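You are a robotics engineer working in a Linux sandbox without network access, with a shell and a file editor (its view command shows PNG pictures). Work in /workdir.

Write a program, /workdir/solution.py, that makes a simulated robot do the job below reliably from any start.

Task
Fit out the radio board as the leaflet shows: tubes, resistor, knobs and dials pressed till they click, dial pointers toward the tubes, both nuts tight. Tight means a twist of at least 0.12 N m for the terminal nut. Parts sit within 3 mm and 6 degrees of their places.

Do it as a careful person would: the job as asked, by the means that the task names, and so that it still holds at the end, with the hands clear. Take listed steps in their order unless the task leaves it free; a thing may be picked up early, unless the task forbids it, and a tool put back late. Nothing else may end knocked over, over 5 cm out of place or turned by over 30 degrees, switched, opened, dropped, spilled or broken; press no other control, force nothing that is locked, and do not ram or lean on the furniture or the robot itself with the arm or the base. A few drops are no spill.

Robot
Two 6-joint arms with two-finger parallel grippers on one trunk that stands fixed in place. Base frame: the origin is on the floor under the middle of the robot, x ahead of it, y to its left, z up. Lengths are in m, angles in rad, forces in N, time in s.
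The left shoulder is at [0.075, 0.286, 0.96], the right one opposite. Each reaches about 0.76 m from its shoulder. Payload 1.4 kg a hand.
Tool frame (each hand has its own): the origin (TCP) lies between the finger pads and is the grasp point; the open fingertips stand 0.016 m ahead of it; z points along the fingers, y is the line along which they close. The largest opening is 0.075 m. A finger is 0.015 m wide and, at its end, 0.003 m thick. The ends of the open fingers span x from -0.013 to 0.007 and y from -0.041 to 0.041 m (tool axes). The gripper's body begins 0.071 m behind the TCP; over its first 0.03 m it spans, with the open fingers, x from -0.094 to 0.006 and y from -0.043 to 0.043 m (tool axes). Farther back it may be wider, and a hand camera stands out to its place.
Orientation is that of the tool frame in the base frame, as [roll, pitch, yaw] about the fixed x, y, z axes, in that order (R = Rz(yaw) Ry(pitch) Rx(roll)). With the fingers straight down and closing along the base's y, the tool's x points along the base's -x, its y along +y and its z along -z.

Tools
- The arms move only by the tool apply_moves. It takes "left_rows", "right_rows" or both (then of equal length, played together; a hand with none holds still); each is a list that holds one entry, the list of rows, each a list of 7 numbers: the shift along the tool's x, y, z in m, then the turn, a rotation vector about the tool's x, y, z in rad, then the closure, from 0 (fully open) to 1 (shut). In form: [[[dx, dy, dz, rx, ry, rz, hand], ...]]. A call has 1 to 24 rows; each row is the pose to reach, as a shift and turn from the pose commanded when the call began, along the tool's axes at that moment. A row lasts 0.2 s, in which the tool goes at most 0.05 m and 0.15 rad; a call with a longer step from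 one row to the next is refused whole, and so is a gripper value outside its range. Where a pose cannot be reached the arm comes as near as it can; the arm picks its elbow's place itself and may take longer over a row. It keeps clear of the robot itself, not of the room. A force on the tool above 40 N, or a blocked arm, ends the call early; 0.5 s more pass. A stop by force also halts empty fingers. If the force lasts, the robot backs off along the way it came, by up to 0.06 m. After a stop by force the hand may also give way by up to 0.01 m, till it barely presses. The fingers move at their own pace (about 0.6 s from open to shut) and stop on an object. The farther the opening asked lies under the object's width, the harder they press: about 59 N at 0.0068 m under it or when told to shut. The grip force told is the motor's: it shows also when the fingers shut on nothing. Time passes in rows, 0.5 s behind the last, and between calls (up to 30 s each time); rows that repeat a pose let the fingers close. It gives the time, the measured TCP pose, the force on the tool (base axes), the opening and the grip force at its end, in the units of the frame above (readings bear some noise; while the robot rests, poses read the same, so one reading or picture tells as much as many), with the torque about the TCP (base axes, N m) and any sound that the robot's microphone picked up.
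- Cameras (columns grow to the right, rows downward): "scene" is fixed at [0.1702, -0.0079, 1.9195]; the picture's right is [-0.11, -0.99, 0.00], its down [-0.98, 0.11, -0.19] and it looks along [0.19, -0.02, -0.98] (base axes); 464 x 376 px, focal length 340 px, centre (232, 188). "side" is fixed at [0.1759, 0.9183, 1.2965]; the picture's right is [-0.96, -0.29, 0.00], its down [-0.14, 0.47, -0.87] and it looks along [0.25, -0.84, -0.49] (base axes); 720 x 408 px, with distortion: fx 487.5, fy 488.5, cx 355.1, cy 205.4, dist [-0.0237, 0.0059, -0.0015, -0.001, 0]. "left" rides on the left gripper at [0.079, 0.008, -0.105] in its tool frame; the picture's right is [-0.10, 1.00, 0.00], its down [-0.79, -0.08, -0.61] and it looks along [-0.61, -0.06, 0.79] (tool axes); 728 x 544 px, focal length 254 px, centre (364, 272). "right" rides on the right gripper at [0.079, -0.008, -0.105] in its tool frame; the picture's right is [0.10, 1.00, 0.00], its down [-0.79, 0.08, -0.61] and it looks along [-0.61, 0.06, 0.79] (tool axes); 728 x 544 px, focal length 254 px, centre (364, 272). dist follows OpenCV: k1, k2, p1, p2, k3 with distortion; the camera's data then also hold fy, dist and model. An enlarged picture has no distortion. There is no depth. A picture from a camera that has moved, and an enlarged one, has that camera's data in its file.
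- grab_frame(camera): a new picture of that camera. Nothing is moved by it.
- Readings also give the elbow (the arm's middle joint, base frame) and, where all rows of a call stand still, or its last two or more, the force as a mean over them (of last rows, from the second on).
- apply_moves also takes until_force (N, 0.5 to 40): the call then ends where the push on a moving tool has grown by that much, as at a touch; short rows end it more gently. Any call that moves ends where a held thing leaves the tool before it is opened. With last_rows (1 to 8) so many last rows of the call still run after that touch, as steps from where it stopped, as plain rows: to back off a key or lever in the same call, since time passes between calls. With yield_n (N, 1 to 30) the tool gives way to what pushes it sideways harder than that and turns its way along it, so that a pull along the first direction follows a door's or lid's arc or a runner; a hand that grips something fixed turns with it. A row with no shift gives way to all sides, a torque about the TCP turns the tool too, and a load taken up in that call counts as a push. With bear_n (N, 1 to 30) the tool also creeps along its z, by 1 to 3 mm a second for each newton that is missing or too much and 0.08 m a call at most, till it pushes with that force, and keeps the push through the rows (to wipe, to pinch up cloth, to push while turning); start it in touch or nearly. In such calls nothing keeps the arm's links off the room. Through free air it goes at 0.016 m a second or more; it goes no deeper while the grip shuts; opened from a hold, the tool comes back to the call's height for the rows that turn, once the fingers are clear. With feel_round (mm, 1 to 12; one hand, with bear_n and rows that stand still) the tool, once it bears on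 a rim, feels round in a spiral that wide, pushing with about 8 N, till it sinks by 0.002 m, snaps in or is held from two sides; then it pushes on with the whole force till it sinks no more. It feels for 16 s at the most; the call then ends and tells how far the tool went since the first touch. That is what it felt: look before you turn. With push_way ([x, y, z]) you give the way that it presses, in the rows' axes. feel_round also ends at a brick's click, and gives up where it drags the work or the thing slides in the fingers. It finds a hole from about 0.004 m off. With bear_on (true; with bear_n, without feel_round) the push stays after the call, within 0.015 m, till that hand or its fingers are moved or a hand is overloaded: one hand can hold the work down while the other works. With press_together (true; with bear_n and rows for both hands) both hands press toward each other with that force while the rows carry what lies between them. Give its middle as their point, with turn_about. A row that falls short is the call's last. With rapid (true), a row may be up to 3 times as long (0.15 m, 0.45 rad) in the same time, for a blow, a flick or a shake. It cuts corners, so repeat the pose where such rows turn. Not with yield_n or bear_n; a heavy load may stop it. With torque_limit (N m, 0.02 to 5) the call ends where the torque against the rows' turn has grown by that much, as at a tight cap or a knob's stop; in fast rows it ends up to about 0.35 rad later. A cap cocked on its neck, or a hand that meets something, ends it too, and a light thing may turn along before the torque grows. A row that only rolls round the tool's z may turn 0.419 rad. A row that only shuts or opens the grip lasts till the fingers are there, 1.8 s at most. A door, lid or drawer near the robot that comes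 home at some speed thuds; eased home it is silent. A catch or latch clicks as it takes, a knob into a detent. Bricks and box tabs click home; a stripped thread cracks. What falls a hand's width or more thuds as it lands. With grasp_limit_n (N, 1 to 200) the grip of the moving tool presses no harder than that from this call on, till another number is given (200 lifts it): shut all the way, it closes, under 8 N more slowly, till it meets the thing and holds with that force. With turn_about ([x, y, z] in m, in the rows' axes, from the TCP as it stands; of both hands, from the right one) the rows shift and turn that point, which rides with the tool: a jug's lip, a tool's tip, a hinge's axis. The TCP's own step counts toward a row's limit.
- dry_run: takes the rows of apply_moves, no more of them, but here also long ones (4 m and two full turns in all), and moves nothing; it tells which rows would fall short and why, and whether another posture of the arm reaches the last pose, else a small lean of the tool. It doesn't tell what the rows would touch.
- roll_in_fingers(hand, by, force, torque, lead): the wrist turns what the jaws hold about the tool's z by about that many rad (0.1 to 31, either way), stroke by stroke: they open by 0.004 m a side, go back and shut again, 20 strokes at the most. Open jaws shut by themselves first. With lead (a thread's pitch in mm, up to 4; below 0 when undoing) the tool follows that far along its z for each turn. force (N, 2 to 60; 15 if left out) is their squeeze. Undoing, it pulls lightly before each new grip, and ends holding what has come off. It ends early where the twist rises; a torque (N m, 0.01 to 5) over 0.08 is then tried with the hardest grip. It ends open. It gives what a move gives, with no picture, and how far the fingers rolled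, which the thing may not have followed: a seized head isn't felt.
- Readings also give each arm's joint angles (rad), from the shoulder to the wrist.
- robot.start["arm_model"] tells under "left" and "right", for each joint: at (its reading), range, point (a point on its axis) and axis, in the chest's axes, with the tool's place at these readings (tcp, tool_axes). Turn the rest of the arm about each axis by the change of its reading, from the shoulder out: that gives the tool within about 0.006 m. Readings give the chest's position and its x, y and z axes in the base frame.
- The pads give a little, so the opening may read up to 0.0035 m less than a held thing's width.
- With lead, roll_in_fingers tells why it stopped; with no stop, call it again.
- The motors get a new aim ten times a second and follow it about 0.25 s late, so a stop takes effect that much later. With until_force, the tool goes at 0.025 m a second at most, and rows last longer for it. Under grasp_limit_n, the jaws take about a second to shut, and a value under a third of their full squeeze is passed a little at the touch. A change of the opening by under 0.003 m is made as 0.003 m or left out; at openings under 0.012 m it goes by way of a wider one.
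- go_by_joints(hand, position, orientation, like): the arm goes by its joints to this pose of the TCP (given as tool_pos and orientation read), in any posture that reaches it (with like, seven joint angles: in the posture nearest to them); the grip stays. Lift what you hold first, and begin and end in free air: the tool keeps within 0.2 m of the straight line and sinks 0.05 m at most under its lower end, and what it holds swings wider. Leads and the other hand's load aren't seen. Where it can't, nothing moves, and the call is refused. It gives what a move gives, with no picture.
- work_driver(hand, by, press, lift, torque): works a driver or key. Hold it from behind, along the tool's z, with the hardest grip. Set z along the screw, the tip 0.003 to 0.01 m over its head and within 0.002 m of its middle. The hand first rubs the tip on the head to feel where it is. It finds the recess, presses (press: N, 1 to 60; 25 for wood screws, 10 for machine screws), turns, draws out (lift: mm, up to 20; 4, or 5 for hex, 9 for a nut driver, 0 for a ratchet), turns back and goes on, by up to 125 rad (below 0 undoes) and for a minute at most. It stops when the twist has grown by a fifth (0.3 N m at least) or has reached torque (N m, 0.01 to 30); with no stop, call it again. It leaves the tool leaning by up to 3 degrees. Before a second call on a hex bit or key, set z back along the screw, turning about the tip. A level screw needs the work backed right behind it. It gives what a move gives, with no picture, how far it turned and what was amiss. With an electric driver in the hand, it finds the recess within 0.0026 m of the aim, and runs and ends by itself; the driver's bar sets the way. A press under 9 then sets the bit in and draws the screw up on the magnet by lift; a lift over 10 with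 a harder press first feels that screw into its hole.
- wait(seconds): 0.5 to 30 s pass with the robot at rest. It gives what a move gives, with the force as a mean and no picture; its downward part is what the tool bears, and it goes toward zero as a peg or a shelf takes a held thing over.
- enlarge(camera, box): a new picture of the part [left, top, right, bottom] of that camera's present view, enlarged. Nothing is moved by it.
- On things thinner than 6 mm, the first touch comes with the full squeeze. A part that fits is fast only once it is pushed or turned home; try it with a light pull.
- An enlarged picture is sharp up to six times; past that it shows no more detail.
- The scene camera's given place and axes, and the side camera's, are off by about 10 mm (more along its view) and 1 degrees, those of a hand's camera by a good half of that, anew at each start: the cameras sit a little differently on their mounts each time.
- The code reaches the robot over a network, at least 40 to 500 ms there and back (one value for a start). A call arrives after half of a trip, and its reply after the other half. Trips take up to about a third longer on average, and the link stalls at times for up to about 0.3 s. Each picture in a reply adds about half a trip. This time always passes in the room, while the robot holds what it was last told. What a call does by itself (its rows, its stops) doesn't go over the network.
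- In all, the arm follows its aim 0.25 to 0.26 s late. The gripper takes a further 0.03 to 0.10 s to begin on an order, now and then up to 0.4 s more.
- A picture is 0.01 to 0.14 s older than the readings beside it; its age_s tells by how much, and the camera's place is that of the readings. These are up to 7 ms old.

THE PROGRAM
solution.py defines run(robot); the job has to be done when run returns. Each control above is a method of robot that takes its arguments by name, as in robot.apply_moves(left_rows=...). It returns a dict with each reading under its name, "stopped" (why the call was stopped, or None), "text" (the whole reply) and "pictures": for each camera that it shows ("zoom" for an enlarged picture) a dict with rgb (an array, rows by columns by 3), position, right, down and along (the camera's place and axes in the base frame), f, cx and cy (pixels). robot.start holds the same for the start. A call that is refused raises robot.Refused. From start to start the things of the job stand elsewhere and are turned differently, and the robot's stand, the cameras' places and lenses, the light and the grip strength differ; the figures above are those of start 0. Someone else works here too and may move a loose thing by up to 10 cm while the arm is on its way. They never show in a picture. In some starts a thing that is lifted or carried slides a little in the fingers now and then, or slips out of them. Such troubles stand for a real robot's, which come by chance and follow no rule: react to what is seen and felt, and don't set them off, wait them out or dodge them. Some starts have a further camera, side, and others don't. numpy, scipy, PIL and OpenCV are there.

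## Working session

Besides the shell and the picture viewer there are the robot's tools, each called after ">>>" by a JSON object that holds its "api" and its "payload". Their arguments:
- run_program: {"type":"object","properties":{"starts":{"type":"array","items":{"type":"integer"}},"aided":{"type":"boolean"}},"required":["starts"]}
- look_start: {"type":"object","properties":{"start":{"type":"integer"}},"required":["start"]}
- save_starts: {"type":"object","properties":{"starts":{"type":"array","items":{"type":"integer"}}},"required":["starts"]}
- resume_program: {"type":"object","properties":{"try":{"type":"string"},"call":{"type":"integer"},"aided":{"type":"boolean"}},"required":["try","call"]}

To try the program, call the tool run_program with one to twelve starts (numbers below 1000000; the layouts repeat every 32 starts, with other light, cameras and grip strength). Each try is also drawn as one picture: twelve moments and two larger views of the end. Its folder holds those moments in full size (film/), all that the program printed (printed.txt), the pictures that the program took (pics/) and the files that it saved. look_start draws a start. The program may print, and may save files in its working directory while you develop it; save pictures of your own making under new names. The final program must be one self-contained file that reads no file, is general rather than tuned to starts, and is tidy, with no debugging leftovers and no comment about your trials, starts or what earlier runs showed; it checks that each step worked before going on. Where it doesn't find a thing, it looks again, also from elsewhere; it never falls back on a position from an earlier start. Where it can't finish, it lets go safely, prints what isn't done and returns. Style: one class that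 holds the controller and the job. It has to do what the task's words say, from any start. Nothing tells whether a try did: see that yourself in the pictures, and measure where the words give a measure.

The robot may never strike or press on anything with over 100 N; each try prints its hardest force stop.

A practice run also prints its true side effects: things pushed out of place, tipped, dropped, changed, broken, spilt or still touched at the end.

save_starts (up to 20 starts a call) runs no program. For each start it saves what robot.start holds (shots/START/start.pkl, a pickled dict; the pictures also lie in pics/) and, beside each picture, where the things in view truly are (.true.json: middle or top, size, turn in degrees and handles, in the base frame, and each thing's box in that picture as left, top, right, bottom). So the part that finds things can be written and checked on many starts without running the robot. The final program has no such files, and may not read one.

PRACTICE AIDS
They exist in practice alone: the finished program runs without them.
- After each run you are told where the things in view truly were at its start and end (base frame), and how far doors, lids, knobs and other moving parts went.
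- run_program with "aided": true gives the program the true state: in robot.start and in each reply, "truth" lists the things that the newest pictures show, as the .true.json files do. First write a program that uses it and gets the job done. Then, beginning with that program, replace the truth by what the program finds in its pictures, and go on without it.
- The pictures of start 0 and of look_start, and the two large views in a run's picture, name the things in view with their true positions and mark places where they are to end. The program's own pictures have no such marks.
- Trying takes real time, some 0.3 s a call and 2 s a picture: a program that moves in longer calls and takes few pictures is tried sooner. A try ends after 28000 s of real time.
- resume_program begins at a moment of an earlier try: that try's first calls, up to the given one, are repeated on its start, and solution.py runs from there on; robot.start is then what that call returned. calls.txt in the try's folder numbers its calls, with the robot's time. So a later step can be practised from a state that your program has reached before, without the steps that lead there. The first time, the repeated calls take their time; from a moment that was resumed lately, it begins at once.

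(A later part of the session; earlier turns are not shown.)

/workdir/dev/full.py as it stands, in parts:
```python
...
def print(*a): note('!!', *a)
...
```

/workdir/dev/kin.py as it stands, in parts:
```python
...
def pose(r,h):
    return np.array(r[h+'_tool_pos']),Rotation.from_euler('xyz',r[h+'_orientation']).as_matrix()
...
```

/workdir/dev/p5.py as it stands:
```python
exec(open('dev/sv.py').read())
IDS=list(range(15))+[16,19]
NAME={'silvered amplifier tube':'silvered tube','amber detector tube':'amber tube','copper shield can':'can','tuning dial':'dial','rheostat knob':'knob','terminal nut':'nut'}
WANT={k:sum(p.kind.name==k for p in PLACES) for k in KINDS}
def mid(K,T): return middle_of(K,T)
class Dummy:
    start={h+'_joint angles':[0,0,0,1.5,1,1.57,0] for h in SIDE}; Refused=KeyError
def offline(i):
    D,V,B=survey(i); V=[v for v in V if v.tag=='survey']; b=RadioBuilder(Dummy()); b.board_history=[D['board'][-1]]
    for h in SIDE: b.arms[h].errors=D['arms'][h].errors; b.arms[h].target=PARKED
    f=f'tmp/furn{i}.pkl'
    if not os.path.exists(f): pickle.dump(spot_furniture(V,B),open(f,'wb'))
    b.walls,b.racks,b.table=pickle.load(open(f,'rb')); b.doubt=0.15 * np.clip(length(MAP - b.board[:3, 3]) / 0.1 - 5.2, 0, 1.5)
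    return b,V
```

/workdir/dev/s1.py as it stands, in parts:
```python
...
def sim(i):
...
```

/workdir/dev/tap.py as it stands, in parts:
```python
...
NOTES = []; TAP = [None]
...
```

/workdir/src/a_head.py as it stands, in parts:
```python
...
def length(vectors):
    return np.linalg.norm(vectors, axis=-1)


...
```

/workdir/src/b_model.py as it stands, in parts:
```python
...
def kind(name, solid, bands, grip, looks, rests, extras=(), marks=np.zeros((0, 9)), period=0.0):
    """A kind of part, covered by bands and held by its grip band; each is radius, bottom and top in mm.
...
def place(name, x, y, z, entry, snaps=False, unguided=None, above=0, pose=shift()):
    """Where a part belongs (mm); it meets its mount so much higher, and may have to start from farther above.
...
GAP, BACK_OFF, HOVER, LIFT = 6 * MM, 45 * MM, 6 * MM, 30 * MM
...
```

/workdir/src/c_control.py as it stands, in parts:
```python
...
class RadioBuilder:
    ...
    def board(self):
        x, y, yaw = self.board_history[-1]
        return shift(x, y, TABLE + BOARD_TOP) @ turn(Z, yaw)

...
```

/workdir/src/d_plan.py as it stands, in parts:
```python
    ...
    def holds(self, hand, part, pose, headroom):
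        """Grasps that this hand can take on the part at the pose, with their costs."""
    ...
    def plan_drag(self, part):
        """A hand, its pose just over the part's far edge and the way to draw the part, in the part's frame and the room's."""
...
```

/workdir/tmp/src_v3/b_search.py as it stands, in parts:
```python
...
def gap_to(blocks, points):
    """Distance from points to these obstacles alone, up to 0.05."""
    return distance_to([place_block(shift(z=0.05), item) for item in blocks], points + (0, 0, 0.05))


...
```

```bash
cd /workdir && cat src/g_job.py dev/full.py dev/s1.py dev/tap.py src/b_search.py
```

```text
    # The job

    def withdraw(self, hand):
        """Draw a hand out of whatever it was at. What may be fast on the board is let go, never lifted."""
        arm = self.arms[hand]
        if arm.held and arm.held.seated:
            self.let_go(hand, self.tool(hand) @ invert(arm.grasp))
        if arm.held and self.reply[hand + "_width"] < arm.held.kind.grip[0]:
            arm.held.last_seen, arm.held = middle_of(arm.held.kind, self.tool(hand) @ invert(arm.grasp)), None
        if self.clearances(hand, arm.target, self.obstacles(hand)).min() < 8 * MM:
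            if not arm.held and self.reply[hand + "_gripper_force"] > 3 and self.reply[hand + "_width"] > 3 * MM:
                self.grip(hand, min(self.reply[hand + "_width"] + 2 * GAP, OPENING))
            ways = [shift(z=LIFT) @ self.aimed(hand), self.aimed(hand) @ shift(z=-LIFT)][::1 if arm.held else -1]
            for pose in [way for way in ways if not np.isnan(self.solve(hand, way)).any()][:1]:
                self.glide(hand, pose)

    def recover(self):
        """After a mishap: draw the hands back, find the board if it is lost and put down what is still held."""
        for hand in SIDE:
            self.withdraw(hand)
        if self.board_lost:
            hand = "right" if self.arms["left"].held else "left"
            for each in (OTHER[hand], hand):
                self.park(each)
            try:
                self.overlook_board(hand)
            finally:
                self.play(hand, [PARKED])
        for hand, arm in self.arms.items():
            if arm.held:
                self.set_down(hand)

    def persist(self, step, part):
        """Repeat a step until it tells that it is done or one trouble keeps coming back; tells whether it got there."""
        troubles, troubled = [], False
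        for _ in range(14):
            try:
                if troubled:
                    self.recover()
                    troubled = False
                if step(part):
                    return True
            except (Failed, self.robot.Refused) as trouble:
                print(f"{part.kind.name}: {trouble}")
                troubles, troubled = troubles + [str(trouble)], True
                if troubles.count(troubles[-1]) > 3:
                    break
        return False

    def fetch(self, part, stopovers=None):
        """Pick a part up, drawing it nearer first if need be; gives the hand and the stopovers, if it needs one."""
        for _ in range(4):
            self.locate(part)
            plan = self.plan_pick(part, stopovers)
            if plan:
                hand, grasp, stopovers = plan
                note('grasp', hand, describe(part.pose @ grasp))
                self.pick(hand, part, grasp)
                return hand, stopovers
            self.drag(part)
        raise Failed("no grasp reaches it")

    def keep_reachable(self, part):
        """Move a part to the open table if those fitted before it would shut it in."""
        before = self.parts[:[other is part for other in self.parts].index(True)]
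        if part.pose is None or not before or length((invert(self.board) @ part.pose)[:2, 3] / (0.36, 0.27)) > 1:
            return True
        poses = [other.pose for other in before]
        for other in before:
            other.pose = self.board @ other.place.seat
        shut_in = all(self.holds(hand, part, part.pose, LIFT)[1].min(initial=np.inf) > 4.5 for hand in SIDE)
        self.planned = [item for other in before for item in blocks_of(other.kind, other.pose)]
        for other, pose in zip(before, poses):
            other.pose = pose
        stopovers = self.stopovers(part) if shut_in else None
        self.planned = []
        if shut_in:
            note('shut in', part.kind.name)
            self.set_down(*self.fetch(part, stopovers))
        return True

    def fit(self, part):
        """Take a part to its place, or to a stopover if no single grasp does; tells whether it is fitted."""
        if not part.seated:
            hand, stopovers = self.fetch(part)
            seat = (self.board @ part.place.seat)[None]
            pose = None if stopovers else self.destination(hand, seat, 0, part.place.headroom)
            if pose is None:
                self.set_down(hand, stopovers)
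                return False
            note('insert', describe(pose @ self.arms[hand].grasp))
            self.insert(hand, part, pose)
        elif part.place.snaps:
            self.press_again(part)
        if part.kind.name == "nut":
            self.tighten(part)
        return True

    def build(self):
        try:
            self.take_stock()
            for part in self.parts:
                if not self.persist(self.keep_reachable, part):
                    self.recover()
            for part in self.parts:
                note('==', part.kind.name)
                part.done = self.persist(self.fit, part)
                if not part.done:
                    break
        except (Failed, self.robot.Refused) as trouble:
            print(f"Cannot go on: {trouble}")
        self.finish()
        missing = [part.kind.name for part in self.parts if not part.done]
        print("Not done: " + ", ".join(missing) if missing else "The radio is fitted out.")

    def finish(self):
        """Let go of everything and draw both arms back."""
        for _ in range(3):
            try:
                self.recover()
                for hand in SIDE:
                    self.park(hand)
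                return
            except (Failed, self.robot.Refused) as trouble:
                print(f"Drawing back: {trouble}")


def run(robot):
    RadioBuilder(robot).build()
import builtins
def print(*a): note('!!', *a)
def run(robot):
    tap, b = harness(robot); TAP[0] = tap; bugs = [0]; t0 = time.process_time()
    def guard(f):
        def g(part):
            try: return f(part)
            except (Failed, robot.Refused): raise
            except Exception as e:
                note('BUG', traceback.format_exc()); bugs[0] += 1; raise Failed('bug ' + repr(e))
        return g
    def flush(): open('notes.txt', 'w').write('\n'.join(NOTES) + '\n')
    try:
        if not CHECKPOINT:
            b.take_stock(); checkpoint(tap, b)
            for part in b.parts: b.persist(guard(b.keep_reachable), part)
        for k, part in enumerate(b.parts):
            if part.done: continue
            if all(a.held is None for a in b.arms.values()): checkpoint(tap, b)
            note('==', k, part.kind.name, 't', b.reply['time_s'], 'cpu', time.process_time() - t0); tries = [0]
            def step(p):
                tries[0] += 1
                return tries[0] > 5 or guard(b.fit)(p)
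            part.done = b.persist(step, part) and tries[0] <= 5
            if not part.done: b.finish()
            flush()
            if bugs[0] > 6 or sum(not p.done for p in b.parts[:k + 1]) > 3: break
        b.finish()
    except Exception: note('BUG', traceback.format_exc())
    flush(); finish(tap, b)
    builtins.print('not done', [k for k, p in enumerate(b.parts) if not p.done], 'troubles', sum('!!' in n for n in NOTES), 'bugs', sum('BUG' in n for n in NOTES))
exec(open('dev/p5.py').read())
class Sim(RadioBuilder):
    def angles(s,h): return s.arms[h].target if hasattr(s,'arms') and h in s.arms else PARKED
    def play(s,h,path,force=FREE):
        a=s.arms[h]; path=np.array(path); assert not np.isnan(path).any(); a.target=path[-1]
        s.reply=dict(s.reply); s.reply[h+'_width']=a.width; s.reply[h+'_gripper_force']=0; s.reply[h+'_wrist_force']=0
    def ease_in(s,h,pose,on): s.arms[h].target=s.line(h,pose,pose)[-1]; s.line(h,pose,on)
    def grip(s,h,w):
        s.arms[h].width=w; r=w or jaws(s.cur.kind,0); s.reply[h+'_width']=r; return r
    def look(s,h,points=None,box=None): return SimpleNamespace(hand=h,angles=s.arms[h].target,pose=s.camera(h))
    def hide_hand(s,v): return v
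    def locate(s,p):
        s.cur=p; v=s.view_of(corners_of(p.kind,p.pose,.02),(24 if p.kind.extras else 55)*DEG,(.16,.4),[]); r=v.pose[:3,3]-mid(p.kind,p.pose); note('view',v.hand,length(r),np.arcsin(unit(r)[2])/DEG)
    def refit(s,v,k,pose): return SimpleNamespace(pose=pose,share=1)
    def see_held(s,h,around=None): s.reply[h+'_width']=jaws(s.arms[h].held.kind,0)
    def measure(s,h,seat):
        T=invert(s.board)@s.tool(h)@invert(s.arms[h].grasp); return shift(z=-min((T-seat)[2,3],.02))@T if s.leaning else T
    leaning=False
    def bear(s,h,f,steps=3): s.leaning=f[2]<0
    def press(s,h): return True
    def see_seated(s,p,h=None): return shift(),p.pose
    def tighten(s,part):
        h,G=s.plan_strokes(part); part.pose=s.board@part.place.seat; s.grip(h,jaws(part.kind,.004)); s.travel(h,s.solve(h,shift(z=LIFT)@part.pose@G[len(G)//2])); part.pose=shift(z=-THREAD)@part.pose; s.arms[h].target=s.solve(h,shift(z=LIFT)@part.pose@G[-3]); len(G)<14 and print('   strokes',h,len(G),describe(part.pose@G[len(G)//2]))
    def drag(s,p): a=mid(p.kind,p.pose); super().drag(p); print('   drag',p.kind.name,a[:2],'->',mid(p.kind,p.pose)[:2],[n for n in NOTES if n.startswith('drag')][-1])
    def set_down(s,h,st=None): p=s.arms[h].held; a=mid(p.kind,s.tool(h)@invert(s.arms[h].grasp)); super().set_down(h,st); print('   down',p.kind.name,h,a[:2],'->',mid(p.kind,p.pose)[:2],is_upright(p.pose))
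def sim(i):
    D=load(f'01[23]_start{i}'); b=Sim(Dummy()); b.board_lost=False; b.board_history=[D['board'][-1]]; b.reply={h+k:0 for h in SIDE for k in ('_width','_gripper_force')}
    for h in SIDE: b.arms[h].errors=D['arms'][h].errors; b.arms[h].target=PARKED
    b.walls,b.racks,b.table=pickle.load(open(f'tmp/furn{i}.pkl','rb'))
    for p,T in zip(b.parts,pickle.load(open(f'tmp/res{i}.pkl','rb'))):
        m=mid(p.kind,T); flip=shift(*m)@turn(Z,np.pi)@shift(*-m)@T
        if i==3 and is_upright(T) and 'tube' in p.kind.name: T=shift(.457,.335,TABLE+.005) if m[0]>.3 else shift(.197,.309,TABLE)@p.kind.rests[0]
        if i==4 and p.kind.name=='red coil': T=flip
        if i==8 and m[0]>.68 and 'silv' in p.kind.name: T=shift(.019,.011)@flip
        p.pose=T; p.last_seen=m
    return b
if __name__=='__main__':
  for i in map(int,sys.argv[1:]):
    t0=time.time(); b=sim(i); NOTES.clear(); print('START',i,b.board_history[-1])
    for p in b.parts: b.persist(b.keep_reachable,p)
    for k,p in enumerate(b.parts):
        note('==',k,p.kind.name); n=[0]
        def step(p):
            n[0]+=1
            return True if n[0]>4 else b.fit(p)
        b.persist(step,p)
        if not p.seated:
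            print('   FAILED',k,p.kind.name,p.last_seen[:2],p.pose[:3,2] if p.pose is not None else None); p.pose=b.board@p.place.seat
            for a in b.arms.values(): a.held=None; a.target=PARKED
    open(f'tmp/notes{i}.txt','w').write('\n'.join(NOTES)); print('   time',round(time.time()-t0),flush=True)


import pickle, time, os, sys, base64, zlib, traceback
np.set_printoptions(precision=2, suppress=True, linewidth=200)
def S(T): return to_step(T) / np.repeat([MM, DEG], 3)
class Tap:
    def __init__(s, robot):
        s._r = robot; s.start = robot.start; s.Refused = robot.Refused; s.n = 0; s.log = []; s.truth = robot.start.get('truth'); s.views = []; s.tag = ''
    def __getattr__(s, name):
        def call(**kw):
            s.n += 1
            r = getattr(s._r, name)(**kw)
            s.log.append(dict(n=s.n, name=name, kw=kw, tag=s.tag, reply={k: v for k, v in r.items() if k != 'pictures'},
                              pics={k: {a: b for a, b in p.items() if a != 'rgb'} for k, p in (r.get('pictures') or {}).items()}))
            if r.get('truth'): s.truth = r['truth']
            return r
        return call
def harness(robot):
    tap = Tap(robot); b = RadioBuilder.__new__(RadioBuilder)
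    if CHECKPOINT:
        st = pickle.loads(zlib.decompress(base64.b64decode(CHECKPOINT)))
        tap.n = st.pop('n'); tap.start = dict(tap.start, pictures=st.pop('lens'))
        for p in tap.start['pictures'].values(): p['rgb'] = np.zeros(p.pop('shape'), np.uint8)
        b.__init__(tap); b.__dict__.update(st)
        for p, pl in zip(b.parts, PLACES): p.kind, p.place = pl.kind, pl
    else: b.__init__(tap)
    look = b.look
    def logged(hand, *a, **kw):
        v = look(hand, *a, **kw)
        tap.views.append(dict(n=tap.n, tag=tap.tag, hand=hand, angles=v.angles, pose=v.pose, errors=b.arms[hand].errors, width=b.reply[hand + '_width'], target=b.arms[hand].target, grasp=b.arms[hand].grasp)); return v
    b.look = logged
    return tap, b
def state(tap, b):
    st = {k: v for k, v in b.__dict__.items() if k != 'robot' and not callable(v)}
    st['reply'] = {k: v for k, v in st['reply'].items() if k not in ('pictures', 'truth', 'arm_model')}
    st['n'] = tap.n; st['lens'] = {k: dict({a: c for a, c in p.items() if a != 'rgb'}, shape=p['rgb'].shape) for k, p in tap.start['pictures'].items()}
    for p in b.parts: p.kind = p.place = None
    data = pickle.dumps(st)
    for p, pl in zip(b.parts, PLACES): p.kind, p.place = pl.kind, pl
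    return data
def checkpoint(tap, b, name=''):
    open(f'ck_{tap.n}.pkl', 'wb').write(state(tap, b))
    if name: print('checkpoint', name, tap.n)
def finish(tap, b):
    pickle.dump(dict(log=tap.log, views=tap.views, arms={h: SimpleNamespace(errors=a.errors) for h, a in b.arms.items()}, board=b.board_history, sightings=b.sightings), open('log.pkl', 'wb'))
def describe(T):
    z = T[:3, 2]; return 'lean %.0f to %.0f cam %.0f tilt %.0f' % (np.arccos(-z[2]) / DEG, np.arctan2(z[1], z[0]) / DEG, np.arcsin(-T[2, 0]) / DEG, np.arcsin(T[2, 1]) / DEG)
def fmt(x):
    if isinstance(x, (float, np.floating)): return '%.2f' % x
    if isinstance(x, np.ndarray): return '[' + ' '.join('%.1f' % v for v in x.ravel()) + ']'
    if isinstance(x, dict): return ' '.join(k[0] + ':' + fmt(v) for k, v in x.items())
    if isinstance(x, (list, tuple)): return '(' + ' '.join(fmt(v) for v in x) + ')'
    return str(x)
NOTES = []; TAP = [None]
def note(*a):
    t = TAP[0]; NOTES.append((f'{t.n} ' if t else '') + ' '.join(fmt(x) for x in a))


# Searching the table. Tints are differences from the wood in brightness, red over green and blue over green.
TINT = np.float32([(0.12, 0.12, 0.12), (1, -1, 0), (0, -1, 1)])
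TINTS = {"dark": (-0.16, -0.08, 0.1), "grey": (0, -0.09, 0.11), "pale": (0.1, -0.08, 0.06),
         "green": (-0.07, -0.42, -0.13), "red": (-0.09, 0.45, 0.04), "blue": (-0.05, -0.24, 0.38),
         "copper": (-0.12, 0.32, -0.4), "amber": (0.02, 0.12, -0.26), "yellow": (0, -0.02, -0.25)}
RACKS = ((125, 195, 14), (52, 185, 10), (36, 56, 12))
LEAFLET = turn(Y, 30 * DEG) @ shift(0.2), 0.2, 0.212, 0, 0.3


def overhead(views, height, feature):
    """Mean over the views of a feature of their colours, mapped at a height over the table."""
    total, weights = 0, 0.3
    for view in views:
        pixels = map_pixels(view, TABLE + height)
        nearness = np.float32(0.4 / length(MAP - view.pose[:3, 3])) ** 3
        weight = nearness * (cv2.erode(sample(view.clear, pixels), np.ones((5, 5))) == 255)
        total = total + weight * feature(view, np.log(sample(blurred(view, 0.7), pixels) + 1e-3))
        weights = weights + weight
    return total / weights


def slopes(views, height, channels, faint):
    """Map of the way, as a complex number, in which a mix of the colour channels rises."""
    def feature(_, colours):
        along, across = np.gradient(blur(colours @ np.float32(channels), 0.8))
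        return (along + 1j * across) / np.sqrt(along ** 2 + across ** 2 + faint ** 2)
    return overhead(views, height, feature)


def spot_outline(slope, edges, yaws, allowed):
    """Pose on the table at which the slope rises most clearly across all these edges, and how clearly."""
    inward = 1j * (edges[:, 3] + 1j * edges[:, 4])

    def terms_at(yaw):
        rises = {way: (slope * np.complex64(np.exp(-1j * yaw) / way)).real for way in set(inward)}
        return [(rises[way], *edge[:2]) for way, edge in zip(inward, edges)]
    return match(terms_at, np.multiply(yaws, DEG), allowed, 1)[0]


def spot_furniture(views, board):
    """Obstacles for the wall and the leaflet, those for the racks, and a map of the table's top."""
    def straight(span):
        return outline_edges([(0, span / 2, 0), (0, -span / 2, 0)], SHINY, 40)[:40]

    ground, raised = (slopes(views, height, (0, 0.5, 0.5), 0.02) for height in (0, 0.01))
    square = np.arange(-3, 3.1, 0.5)
    _, front = spot_outline(ground, straight(1000), square, (abs(MAP_Y - 0.07) < CELL) & (MAP_X < board[0, 3]))
    _, wall = spot_outline(slopes(views, 0, (-1, 0, 1), 0.01), straight(450), square - 90,
                           (abs(MAP_X - 0.6) < CELL) & (MAP_Y < -0.4))
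    _, leaflet = spot_outline(ground, straight(420), range(-25, 25), MAP_X > board[0, 3] + 0.1)
    blocks = [block(wall @ shift(0.495), 0.5, 1, 0, 1), block(leaflet @ LEAFLET[0], *LEAFLET[1:])]
    table = (carry(invert(front), MAP)[..., 0] > 0) & (MAP_X < 0.83)
    for width, span, height in RACKS:
        free = table & (room_on_map(blocks + [place_block(board, BOARD_BLOCKS[0])]) > 0.4 * width * MM)
        corners = np.array([(1, 1, 0), (-1, 1, 0), (-1, -1, 0), (1, -1, 0)]) * (width / 2, span / 2, 0)
        clarity, rack = spot_outline(raised, outline_edges(corners, SHINY, 6), range(-90, 90, 3), free)
        if clarity > 0.5:
            blocks.append(block(rack, width / 2 * MM, span / 2 * MM, 0, height * MM))
    return blocks[:2], blocks[2:], table


def gap_to(blocks, points):
    """Distance from points to these obstacles alone, up to 0.05."""
    return distance_to([place_block(shift(z=0.05), item) for item in blocks], points + (0, 0, 0.05))


def room_on_map(blocks):
    return gap_to(blocks, MAP + (0, 0, 5 * MM))


def wood_map(view, table, blocks):
    """The tint of the bare table around each cell in this view, and its usual tint."""
    spots = MAP[::2, ::2]
    pixels = project(view, spots)
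    bare = table[::2, ::2] & (sample(view.clear, pixels) == 255)
    for share in (0.01, 0.05, 0.15, 0.4):
        bare &= distance_to(blocks, spots + share * (view.pose[:3, 3] - spots)) > 0
    tints = np.log(sample(view.image, pixels) + 1e-3) @ TINT.T
    # A chequer fills the rest: it leaves a median alone.
    chequer = 255 * (np.indices(bare.shape).sum(0) % 2)[..., None]
    coded = np.where(bare[..., None], np.clip(tints * 250 + 128, 0, 255), chequer).astype(np.uint8)
    median = np.float32(cv2.medianBlur(coded, 25))
    known = np.float32((median % 255 > 0).all(-1)) + 1e-6
    wood = (blur(median * known[..., None], 2) / blur(known, 2)[..., None] - 127.5) / 250
    return cv2.resize(wood, MAP_X.shape[::-1]), np.median(tints[bare], 0) if bare.any() else 0.0


def tint_maps(views, height):
    """For each tint, a map of how much the views agree that it is there at this height."""
    known = np.float32(list(TINTS.values()))

    def feature(view, colours):
        tints = colours @ TINT.T - view.wood
        # Glare pales the wood, and with it the difference in hue between wood and part.
        paled = (view.usual - view.wood) * np.float32((0, 1, 1))
        along = (tints @ known.T + (tints * paled).sum(-1, keepdims=True)) / np.sqrt(
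            (known ** 2).sum(1) + 2 * paled @ known.T + (paled ** 2).sum(-1, keepdims=True) + 1e-6)
        alike = np.maximum(along, 0) / np.sqrt((tints ** 2).sum(-1, keepdims=True) + 0.035 ** 2)
        too_blue = np.clip((tints[..., 2:] - known[:, 2]) / 0.06 - 1.2, 0, 1) * (known[:, 2] > 0.05) * (known[:, 2] < 0.2)
        return np.moveaxis(np.float32(alike ** 8 * (1 - too_blue)), -1, 0)
    return dict(zip(TINTS, overhead(views, height, feature)))


def spot_parts(maps, kind_of_part, rest, room, count):
    """Likely places of a part that rests in this way, judged by its tints alone: scores and poses to try."""
    terms, cells, bare = [], kind_of_part.radius / CELL, np.float32(room > 10 * MM)
    for along, names in kind_of_part.looks:
        x, y, z, _ = rest @ (0, 0, along * MM, 1)
        level = maps[min(maps, key=lambda height: abs(height - z))]
        inside, around = np.minimum(sum(level[name] for name in names.split()), 1), np.minimum(sum(level.values()), 1)
        around = blur(around * bare, 1.8 * cells) / (blur(bare, 1.8 * cells) + 0.05)
        terms.append((blur(inside * bare, 0.45 * cells) - 0.6 * around, x, y))
    yaws = [0.0] if is_upright(rest) else np.arange(0, 360, 10) * DEG
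    ends = np.linspace(0, 2 * np.pi, 1 if is_upright(rest) else 8 if kind_of_part.extras else 2, endpoint=False)
    return [(score, pose @ turn(Z, ends) @ rest)
            for score, pose in match(lambda _: terms, yaws, room > 0.6 * kind_of_part.radius, count) if score > 0.02]


def check_part(views, kind_of_part, pose):
    """Fit a part's outline in the views that show it best: the share of its edges that were found, and its pose."""
    corners = corners_of(kind_of_part, pose)
    views = sorted((view for view in views if (sample(view.clear, project(view, corners)[None]) == 255).sum() > 4),
                   key=lambda view: length(eye_in(view, pose)) / view.focal)[:3]
    share = 0.0
    for spread, reaches in ((10, (14, 9, 5, 3)), (5, (8, 4, 2))):
        if views:
            prior = resting(kind_of_part, pose, spread, 0.3, 0.2, 1.5 * spread)
            fits = [fit_edges([view], lambda eye: solid_edges(kind_of_part.solid, eye, np.array(SHINY), 1.5 * MM),
                              pose, prior, reaches, 0.5 * MM) for view in views]
            steps = [to_step(invert(pose) @ settle_spin(kind_of_part, fit.pose, pose)) for fit in fits]
            shares = np.array([fit.share for fit in fits])
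            pose, share = pose @ to_pose(np.average(steps, 0, shares ** 6 + 1e-12)), shares.mean()
        if share < 0.3:
            break
    return share, pose


def search_parts(views, maps, kind_of_part, table, taken, doubt, count, least):
    """The most convincing poses of so many parts of a kind, or of fewer if no more have the least merit."""
    doubtful, chosen, taken = [], [], list(taken)

    def choose(pose):
        if (gap_to(taken, carry(pose, kind_of_part.balls[:, :3])) > 0.6 * kind_of_part.balls[:, 3]).all():
            chosen.append(pose)
            taken.extend(blocks_of(kind_of_part, pose))

    for rest in kind_of_part.rests:
        for score, guesses in spot_parts(maps, kind_of_part, rest, room_on_map(taken) * table, 4 * count + 14):
            if len(chosen) < count:
                share, pose = max((check_part(views, kind_of_part, guess) for guess in guesses), key=first_of)
                merit = share + min(score, 0.3) - doubt.flat[length(MAP - pose[:3, 3]).argmin()]
                doubtful.append((merit, pose))
                if merit > 0.95:
                    choose(pose)
    for merit, pose in sorted(doubtful, key=first_of, reverse=True):
        if merit > least:
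            choose(pose)
    return chosen[:count]
```

```bash
cd /workdir && export OMP_NUM_THREADS=1 && (timeout 560 python dev/s1.py 1 16 11 13 3 4 2 0 > tmp/o1.txt 2>&1 &  timeout 560 python dev/s1.py 5 6 7 8 9 10 12 14 19 > tmp/o2.txt 2>&1; wait); cut -c1-200 tmp/o1.txt tmp/o2.txt
```

```text
START 1 [ 0.48 -0.02 -1.61]
   down silvered tube left [0.65 0.07] -> [0.35 0.47] False
   drag silvered tube [0.71 0.35] -> [0.67 0.34] drag 8.63 left lean 38 to 3 cam 0 tilt -38 [-38.8 -8.7 0.0]
silvered tube: it is out of reach
   down silvered tube left [0.67 0.34] -> [0.37 0.43] False
   down silvered tube left [0.36 0.43] -> [0.43 0.21] False
   down amber tube left [0.35 0.35] -> [0.36 0.42] False
   drag dial [ 0.74 -0.48] -> [ 0.66 -0.44] drag 12.69 right lean 64 to -47 cam 0 tilt 64 [-72.1 34.9 0.0]
   down dial right [ 0.66 -0.44] -> [ 0.53 -0.29] True
   time 35
START 16 [ 0.31  0.01 -1.6 ]
   down silvered tube left [0.53 0.2 ] -> [ 0.54 -0.09] False
nut: there is no free way
   down nut right [ 0.36 -0.44] -> [0.47 0.01] True
   strokes left 12 lean 34 to -84 cam 34 tilt 0
   down nut right [ 0.27 -0.43] -> [ 0.5  -0.01] True
   strokes left 12 lean 6 to -129 cam -6 tilt 0
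   drag knob [ 0.37 -0.49] -> [ 0.39 -0.4 ] drag 3.20 right lean 30 to -74 cam 0 tilt -30 [14.6 94.4 0.0]
   time 29
START 11 [ 0.36 -0.03  1.57]
   drag resistor [ 0.21 -0.19] -> [ 0.24 -0.27] drag 6.37 right lean 37 to 82 cam 37 tilt 0 [32.0 -72.6 0.0]
   down resistor right [ 0.24 -0.27] -> [ 0.34 -0.39] False
   down amber tube left [0.66 0.3 ] -> [ 0.54 -0.03] False
   down amber tube right [ 0.54 -0.03] -> [ 0.55 -0.08] False
   down amber tube right [ 0.55 -0.08] -> [ 0.56 -0.09] False
   down amber tube right [ 0.55 -0.09] -> [ 0.54 -0.03] False
   FAILED 4 amber tube [ 0.54 -0.03] [0.95 0.31 0.07]
   down red coil right [ 0.51 -0.26] -> [ 0.51 -0.06] False
   down red coil left [ 0.51 -0.06] -> [0.3  0.41] False
   time 32
START 13 [ 0.54  0.03 -1.54]
   drag silvered tube [0.7  0.15] -> [0.68 0.23] drag 10.19 left lean 61 to -45 cam 0 tilt -61 [-20.0 76.5 0.0]
   drag silvered tube [0.68 0.23] -> [0.64 0.25] drag 7.21 left lean 37 to -6 cam 0 tilt -37 [-39.5 21.3 0.0]
   down silvered tube left [0.64 0.25] -> [0.4  0.14] False
   drag silvered tube [0.79 0.39] -> [0.72 0.38] drag 12.02 left lean 59 to -2 cam 0 tilt 59 [-63.2 -17.9 0.0]
   down silvered tube left [0.72 0.38] -> [0.41 0.46] False
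   down silvered tube left [0.48 0.52] -> [ 0.4  -0.11] False
   down amber tube left [0.5  0.27] -> [0.42 0.45] False
   drag resistor [ 0.58 -0.36] -> [ 0.49 -0.32] drag 1.37 right lean 33 to -36 cam 33 tilt 0 [-88.0 43.5 0.0]
   drag nut [ 0.76 -0.4 ] -> [ 0.71 -0.35] drag 11.99 right lean 55 to -30 cam 0 tilt 55 [-57.3 50.3 0.0]
   down nut right [ 0.71 -0.35] -> [ 0.41 -0.19] True
nut: it is out of reach
nut: it is out of reach
nut: it is out of reach
nut: it is out of reach
   FAILED 12 nut [ 0.43 -0.46] [ 0. -0.  1.]
   time 38
START 3 [ 0.39  0.02 -1.56]
   down silvered tube left [0.3  0.47] -> [0.58 0.48] False
   drag silvered tube [0.2  0.31] -> [0.21 0.34] drag 7.44 left lean 30 to -85 cam 30 tilt -0 [15.1 31.9 0.0]
   drag silvered tube [0.21 0.34] -> [0.22 0.31] drag 7.25 left lean 31 to 86 cam 31 tilt 0 [7.9 -27.4 0.0]
   drag silvered tube [0.22 0.31] -> [0.24 0.24] drag 6.09 left lean 29 to 83 cam 29 tilt 0 [20.5 -72.4 0.0]
   down amber tube left [0.56 0.17] -> [0.59 0.46] False
   time 28
START 4 [ 0.46  0.05 -1.39]
   down silvered tube left [0.65 0.11] -> [ 0.35 -0.13] False
   down silvered tube left [0.67 0.29] -> [0.41 0.29] False
   down amber tube left [0.69 0.39] -> [0.43 0.48] False
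   down red coil right [ 0.52 -0.21] -> [ 0.39 -0.36] False
   drag nut [ 0.79 -0.28] -> [ 0.73 -0.25] drag 13.43 right lean 63 to 5 cam 0 tilt -63 [-62.3 27.4 0.0]
   down dial right [ 0.39 -0.43] -> [ 0.42 -0.22] True
   time 27
START 2 [ 0.46 -0.06 -1.58]
   drag silvered tube [0.73 0.23] -> [0.69 0.24] drag 9.55 left lean 51 to -7 cam 0 tilt 51 [-47.8 13.0 0.0]
   down silvered tube left [0.69 0.24] -> [0.44 0.36] False
   down silvered tube left [0.44 0.36] -> [0.57 0.47] False
   down silvered tube left [0.72 0.42] -> [0.34 0.25] False
   down amber tube left [0.49 0.45] -> [0.37 0.48] False
   time 28
START 0 [ 0.43 -0.05 -1.57]
   down silvered tube left [0.29 0.22] -> [0.29 0.19] False
   down silvered tube left [0.28 0.19] -> [0.29 0.3 ] False
   down silvered tube right [0.26 0.03] -> [ 0.29 -0.18] False
   down amber tube left [0.66 0.36] -> [0.43 0.47] False
   down dial right [ 0.41 -0.51] -> [ 0.47 -0.41] True
   time 30
START 5 [ 0.31 -0.05  1.7 ]
   down silvered tube left [0.33 0.38] -> [0.48 0.01] False
   down silvered tube left [0.64 0.34] -> [ 0.46 -0.05] False
   down resistor right [ 0.32 -0.31] -> [ 0.44 -0.3 ] False
   time 27
START 6 [ 0.4  -0.01 -1.59]
   down silvered tube left [0.25 0.44] -> [0.37 0.32] False
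   down amber tube left [0.24 0.05] -> [0.33 0.38] False
   down dial right [ 0.4  -0.47] -> [ 0.44 -0.29] True
   down dial right [ 0.64 -0.46] -> [ 0.44 -0.4 ] True
   time 30
START 7 [ 0.39 -0.03 -1.58]
   down silvered tube left [0.32 0.29] -> [0.58 0.32] False
silvered tube: there is no free way
   down silvered tube left [0.2  0.35] -> [0.55 0.47] True
   down amber tube left [0.2  0.03] -> [0.29 0.44] False
   down dial right [ 0.7  -0.34] -> [ 0.35 -0.29] True
   time 29
START 8 [ 0.5   0.05 -1.56]
   down silvered tube left [0.67 0.23] -> [ 0.39 -0.2 ] False
   drag silvered tube [0.78 0.45] -> [0.69 0.4 ] drag 11.62 left lean 66 to -1 cam 0 tilt 66 [-85.5 -46.9 0.0]
   down silvered tube left [0.69 0.4 ] -> [ 0.35 -0.21] False
   down amber tube left [0.32 0.21] -> [0.35 0.19] False
   time 27
START 9 [ 0.44 -0.05 -1.58]
   down amber tube left [0.59 0.02] -> [0.49 0.47] False
   down silvered tube left [0.69 0.41] -> [0.3  0.18] False
   time 21
START 10 [ 0.48 -0.04 -1.63]
   down silvered tube left [0.34 0.23] -> [0.4  0.29] False
   drag amber tube [0.76 0.39] -> [0.68 0.33] drag 9.65 left lean 57 to 7 cam 0 tilt 57 [-78.7 -55.3 0.0]
   down amber tube left [0.68 0.33] -> [0.44 0.38] False
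   time 25
START 12 [ 0.48 -0.06 -1.58]
   down silvered tube right [0.66 0.01] -> [ 0.34 -0.39] False
   down silvered tube left [0.35 0.27] -> [0.36 0.4 ] False
   drag amber tube [0.77 0.39] -> [0.68 0.36] drag 9.63 left lean 54 to 8 cam 0 tilt -54 [-94.9 -27.1 0.0]
   down amber tube left [0.68 0.36] -> [0.35 0.41] False
   drag knob [ 0.79 -0.35] -> [ 0.7  -0.32] drag 10.99 right lean 59 to -11 cam 0 tilt 59 [-93.3 33.7 0.0]
   time 28
START 14 [ 0.53  0.07 -1.54]
   down silvered tube left [0.73 0.33] -> [0.36 0.13] False
   down silvered tube left [0.61 0.58] -> [0.36 0.01] False
   down silvered tube left [0.3  0.34] -> [0.36 0.08] False
   down amber tube left [0.39 0.37] -> [0.41 0.45] False
   down dial right [ 0.73 -0.36] -> [ 0.5  -0.35] True
   time 26
START 19 [ 0.49 -0.02 -1.61]
   down silvered tube left [0.58 0.47] -> [0.37 0.24] False
   down silvered tube left [0.47 0.49] -> [0.39 0.31] False
   down amber tube left [0.7 0.3] -> [0.46 0.37] False
   drag nut [ 0.78 -0.4 ] -> [ 0.68 -0.37] drag 10.20 right lean 51 to -14 cam 0 tilt 51 [-94.5 24.8 0.0]
   down dial right [ 0.42 -0.48] -> [ 0.46 -0.41] True
   time 30
```

```bash
cd /workdir && awk '/^== 4/,/^== 5/' tmp/notes11.txt | grep -v '^ ' | cut -c1-200; awk '/^== 12/,/^== 13/' tmp/notes13.txt | grep -v '^ ' | cut -c1-200 | head; cat dev/p5.py; cat tmp/a5.py
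```

```text
== 4 amber tube
view left 0.18 53.16
plan l:(1671 0.22) r:(0 99.00) direct (inf left)
detour (11.54 left) 0.03
grasp left lean 39 to 18 cam 36 tilt -11
gripped 38.20
destination 9.95
view left 0.17 52.97
plan l:(1537 0.33) r:(1829 0.12) direct (inf left)
detour (10.09 right) 0.03
grasp right lean 27 to 14 cam 27 tilt 0
gripped 38.20
destination 9.80
view right 0.17 51.47
plan l:(1187 0.53) r:(1941 0.11) direct (inf left)
detour (10.51 right) 0.02
grasp right lean 16 to -10 cam 16 tilt 4
gripped 38.20
destination 10.19
view right 0.16 51.48
plan l:(935 0.89) r:(1916 0.12) direct (inf left)
detour (10.00 right) 0.02
grasp right lean 23 to 19 cam 23 tilt 1
gripped 38.20
destination 9.65
== 5 green coil
== 12 nut
view right 0.18 52.98
plan l:(0 99.00) r:(0 99.00) direct (inf left)
detour (inf left) 0.81
drag inf left lean 63 to -64 cam 0 tilt -63 [-64.0 62.0 0.0]
view right 0.17 52.45
plan l:(0 99.00) r:(0 99.00) direct (inf left)
detour (inf left) 0.81
drag inf left lean 68 to 174 cam 0 tilt -68 [53.1 -12.4 0.0]
view right 0.23 53.80
exec(open('dev/sv.py').read())
IDS=list(range(15))+[16,19]
NAME={'silvered amplifier tube':'silvered tube','amber detector tube':'amber tube','copper shield can':'can','tuning dial':'dial','rheostat knob':'knob','terminal nut':'nut'}
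WANT={k:sum(p.kind.name==k for p in PLACES) for k in KINDS}
def mid(K,T): return middle_of(K,T)
class Dummy:
    start={h+'_joint angles':[0,0,0,1.5,1,1.57,0] for h in SIDE}; Refused=KeyError
def offline(i):
    D,V,B=survey(i); V=[v for v in V if v.tag=='survey']; b=RadioBuilder(Dummy()); b.board_history=[D['board'][-1]]
    for h in SIDE: b.arms[h].errors=D['arms'][h].errors; b.arms[h].target=PARKED
    f=f'tmp/furn{i}.pkl'
    if not os.path.exists(f): pickle.dump(spot_furniture(V,B),open(f,'wb'))
    b.walls,b.racks,b.table=pickle.load(open(f,'rb')); b.doubt=0.15 * np.clip(length(MAP - b.board[:3, 3]) / 0.1 - 5.2, 0, 1.5)
    return b,V
src=open('dev/s1.py').read().split("if __name__")[0]; exec(src)
ims=[]
for i in (13,11,3,16):
    b=sim(i); O=b.things(); im=np.zeros(MAP_X.shape+(3,),np.uint8)+40*b.table[...,None].astype(np.uint8)
    for z,c in ((3,90),(18,150),(40,220)): im[gap_to(O,MAP+(0,0,z*MM))<0]=c
    im=cv2.resize(im[::-1,::-1],None,fx=1.5,fy=1.5,interpolation=cv2.INTER_NEAREST)
    for p in b.parts:
        m=mid(p.kind,p.pose); cv2.putText(im,p.kind.name[:3],(int((0.72-m[1])/CELL*1.5),int((0.88-m[0])/CELL*1.5)),0,.45,(255,255,0))
    ims.append(im)
mont(ims,'tmp/m.png',2,1)
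```

```bash
cd /workdir && cat > tmp/a6.py <<'E'
src=open('dev/s1.py').read().split("if __name__")[0]; exec(src)
b=sim(13)
p=[p for p in b.parts if p.kind.name=='nut' and p.pose[0,3]<0.5][0]
print(p.pose[:3,3]*1e3, 'wall gap', gap_to(b.walls,p.pose[:3,3][None]+(0,0,.005))*1e3)
for q in b.parts:
    d=q.pose[:3,3]-p.pose[:3,3]
    if 0<length(d)<.15: print(q.kind.name,d*1e3)
for q in b.parts[:11]: q.pose=b.board@q.place.seat
def t(tag):
    print(tag,[ (len(h[1]),h[1].min(initial=99)) for h in [b.holds('right',p,p.pose,LIFT)]])
    try: b.plan_drag(p)
    except Failed: pass
    print(NOTES[-1])
t('all')
near=sorted([q for q in b.parts if q is not p],key=lambda q:length(q.pose[:3,3]-p.pose[:3,3]))
for q in near[:3]:
    q.pose=None; t('without '+q.kind.name)
E
OMP_NUM_THREADS=1 python tmp/a6.py; ls runs | tail -5; ls shots | head -30
```

```text
[ 432.88 -456.21  739.99] wall gap [18.79]
green coil [ 60.93 110.69   0.15]
knob [50.25 55.07 -0.  ]
dial [-34.9  101.6   -0.07]
all [(0, np.float64(99.0))]
drag inf left lean 62 to -79 cam 0 tilt 62 [-23.3 68.6 0.0]
without knob [(0, np.float64(99.0))]
drag inf left lean 37 to -25 cam 0 tilt -37 [-49.8 13.7 0.0]
without dial [(0, np.float64(99.0))]
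drag 4.10 right lean 57 to -49 cam 0 tilt -57 [-12.1 81.8 0.0]
without knob [(0, np.float64(99.0))]
drag 5.17 right lean 56 to -49 cam 0 tilt -56 [-35.6 43.0 0.0]
024_start0
025_start0
025_start6
025_start7
025_start9
0
1
10
11
12
13
14
15
16
17
18
19
2
3
4
5
6
7
8
9
```

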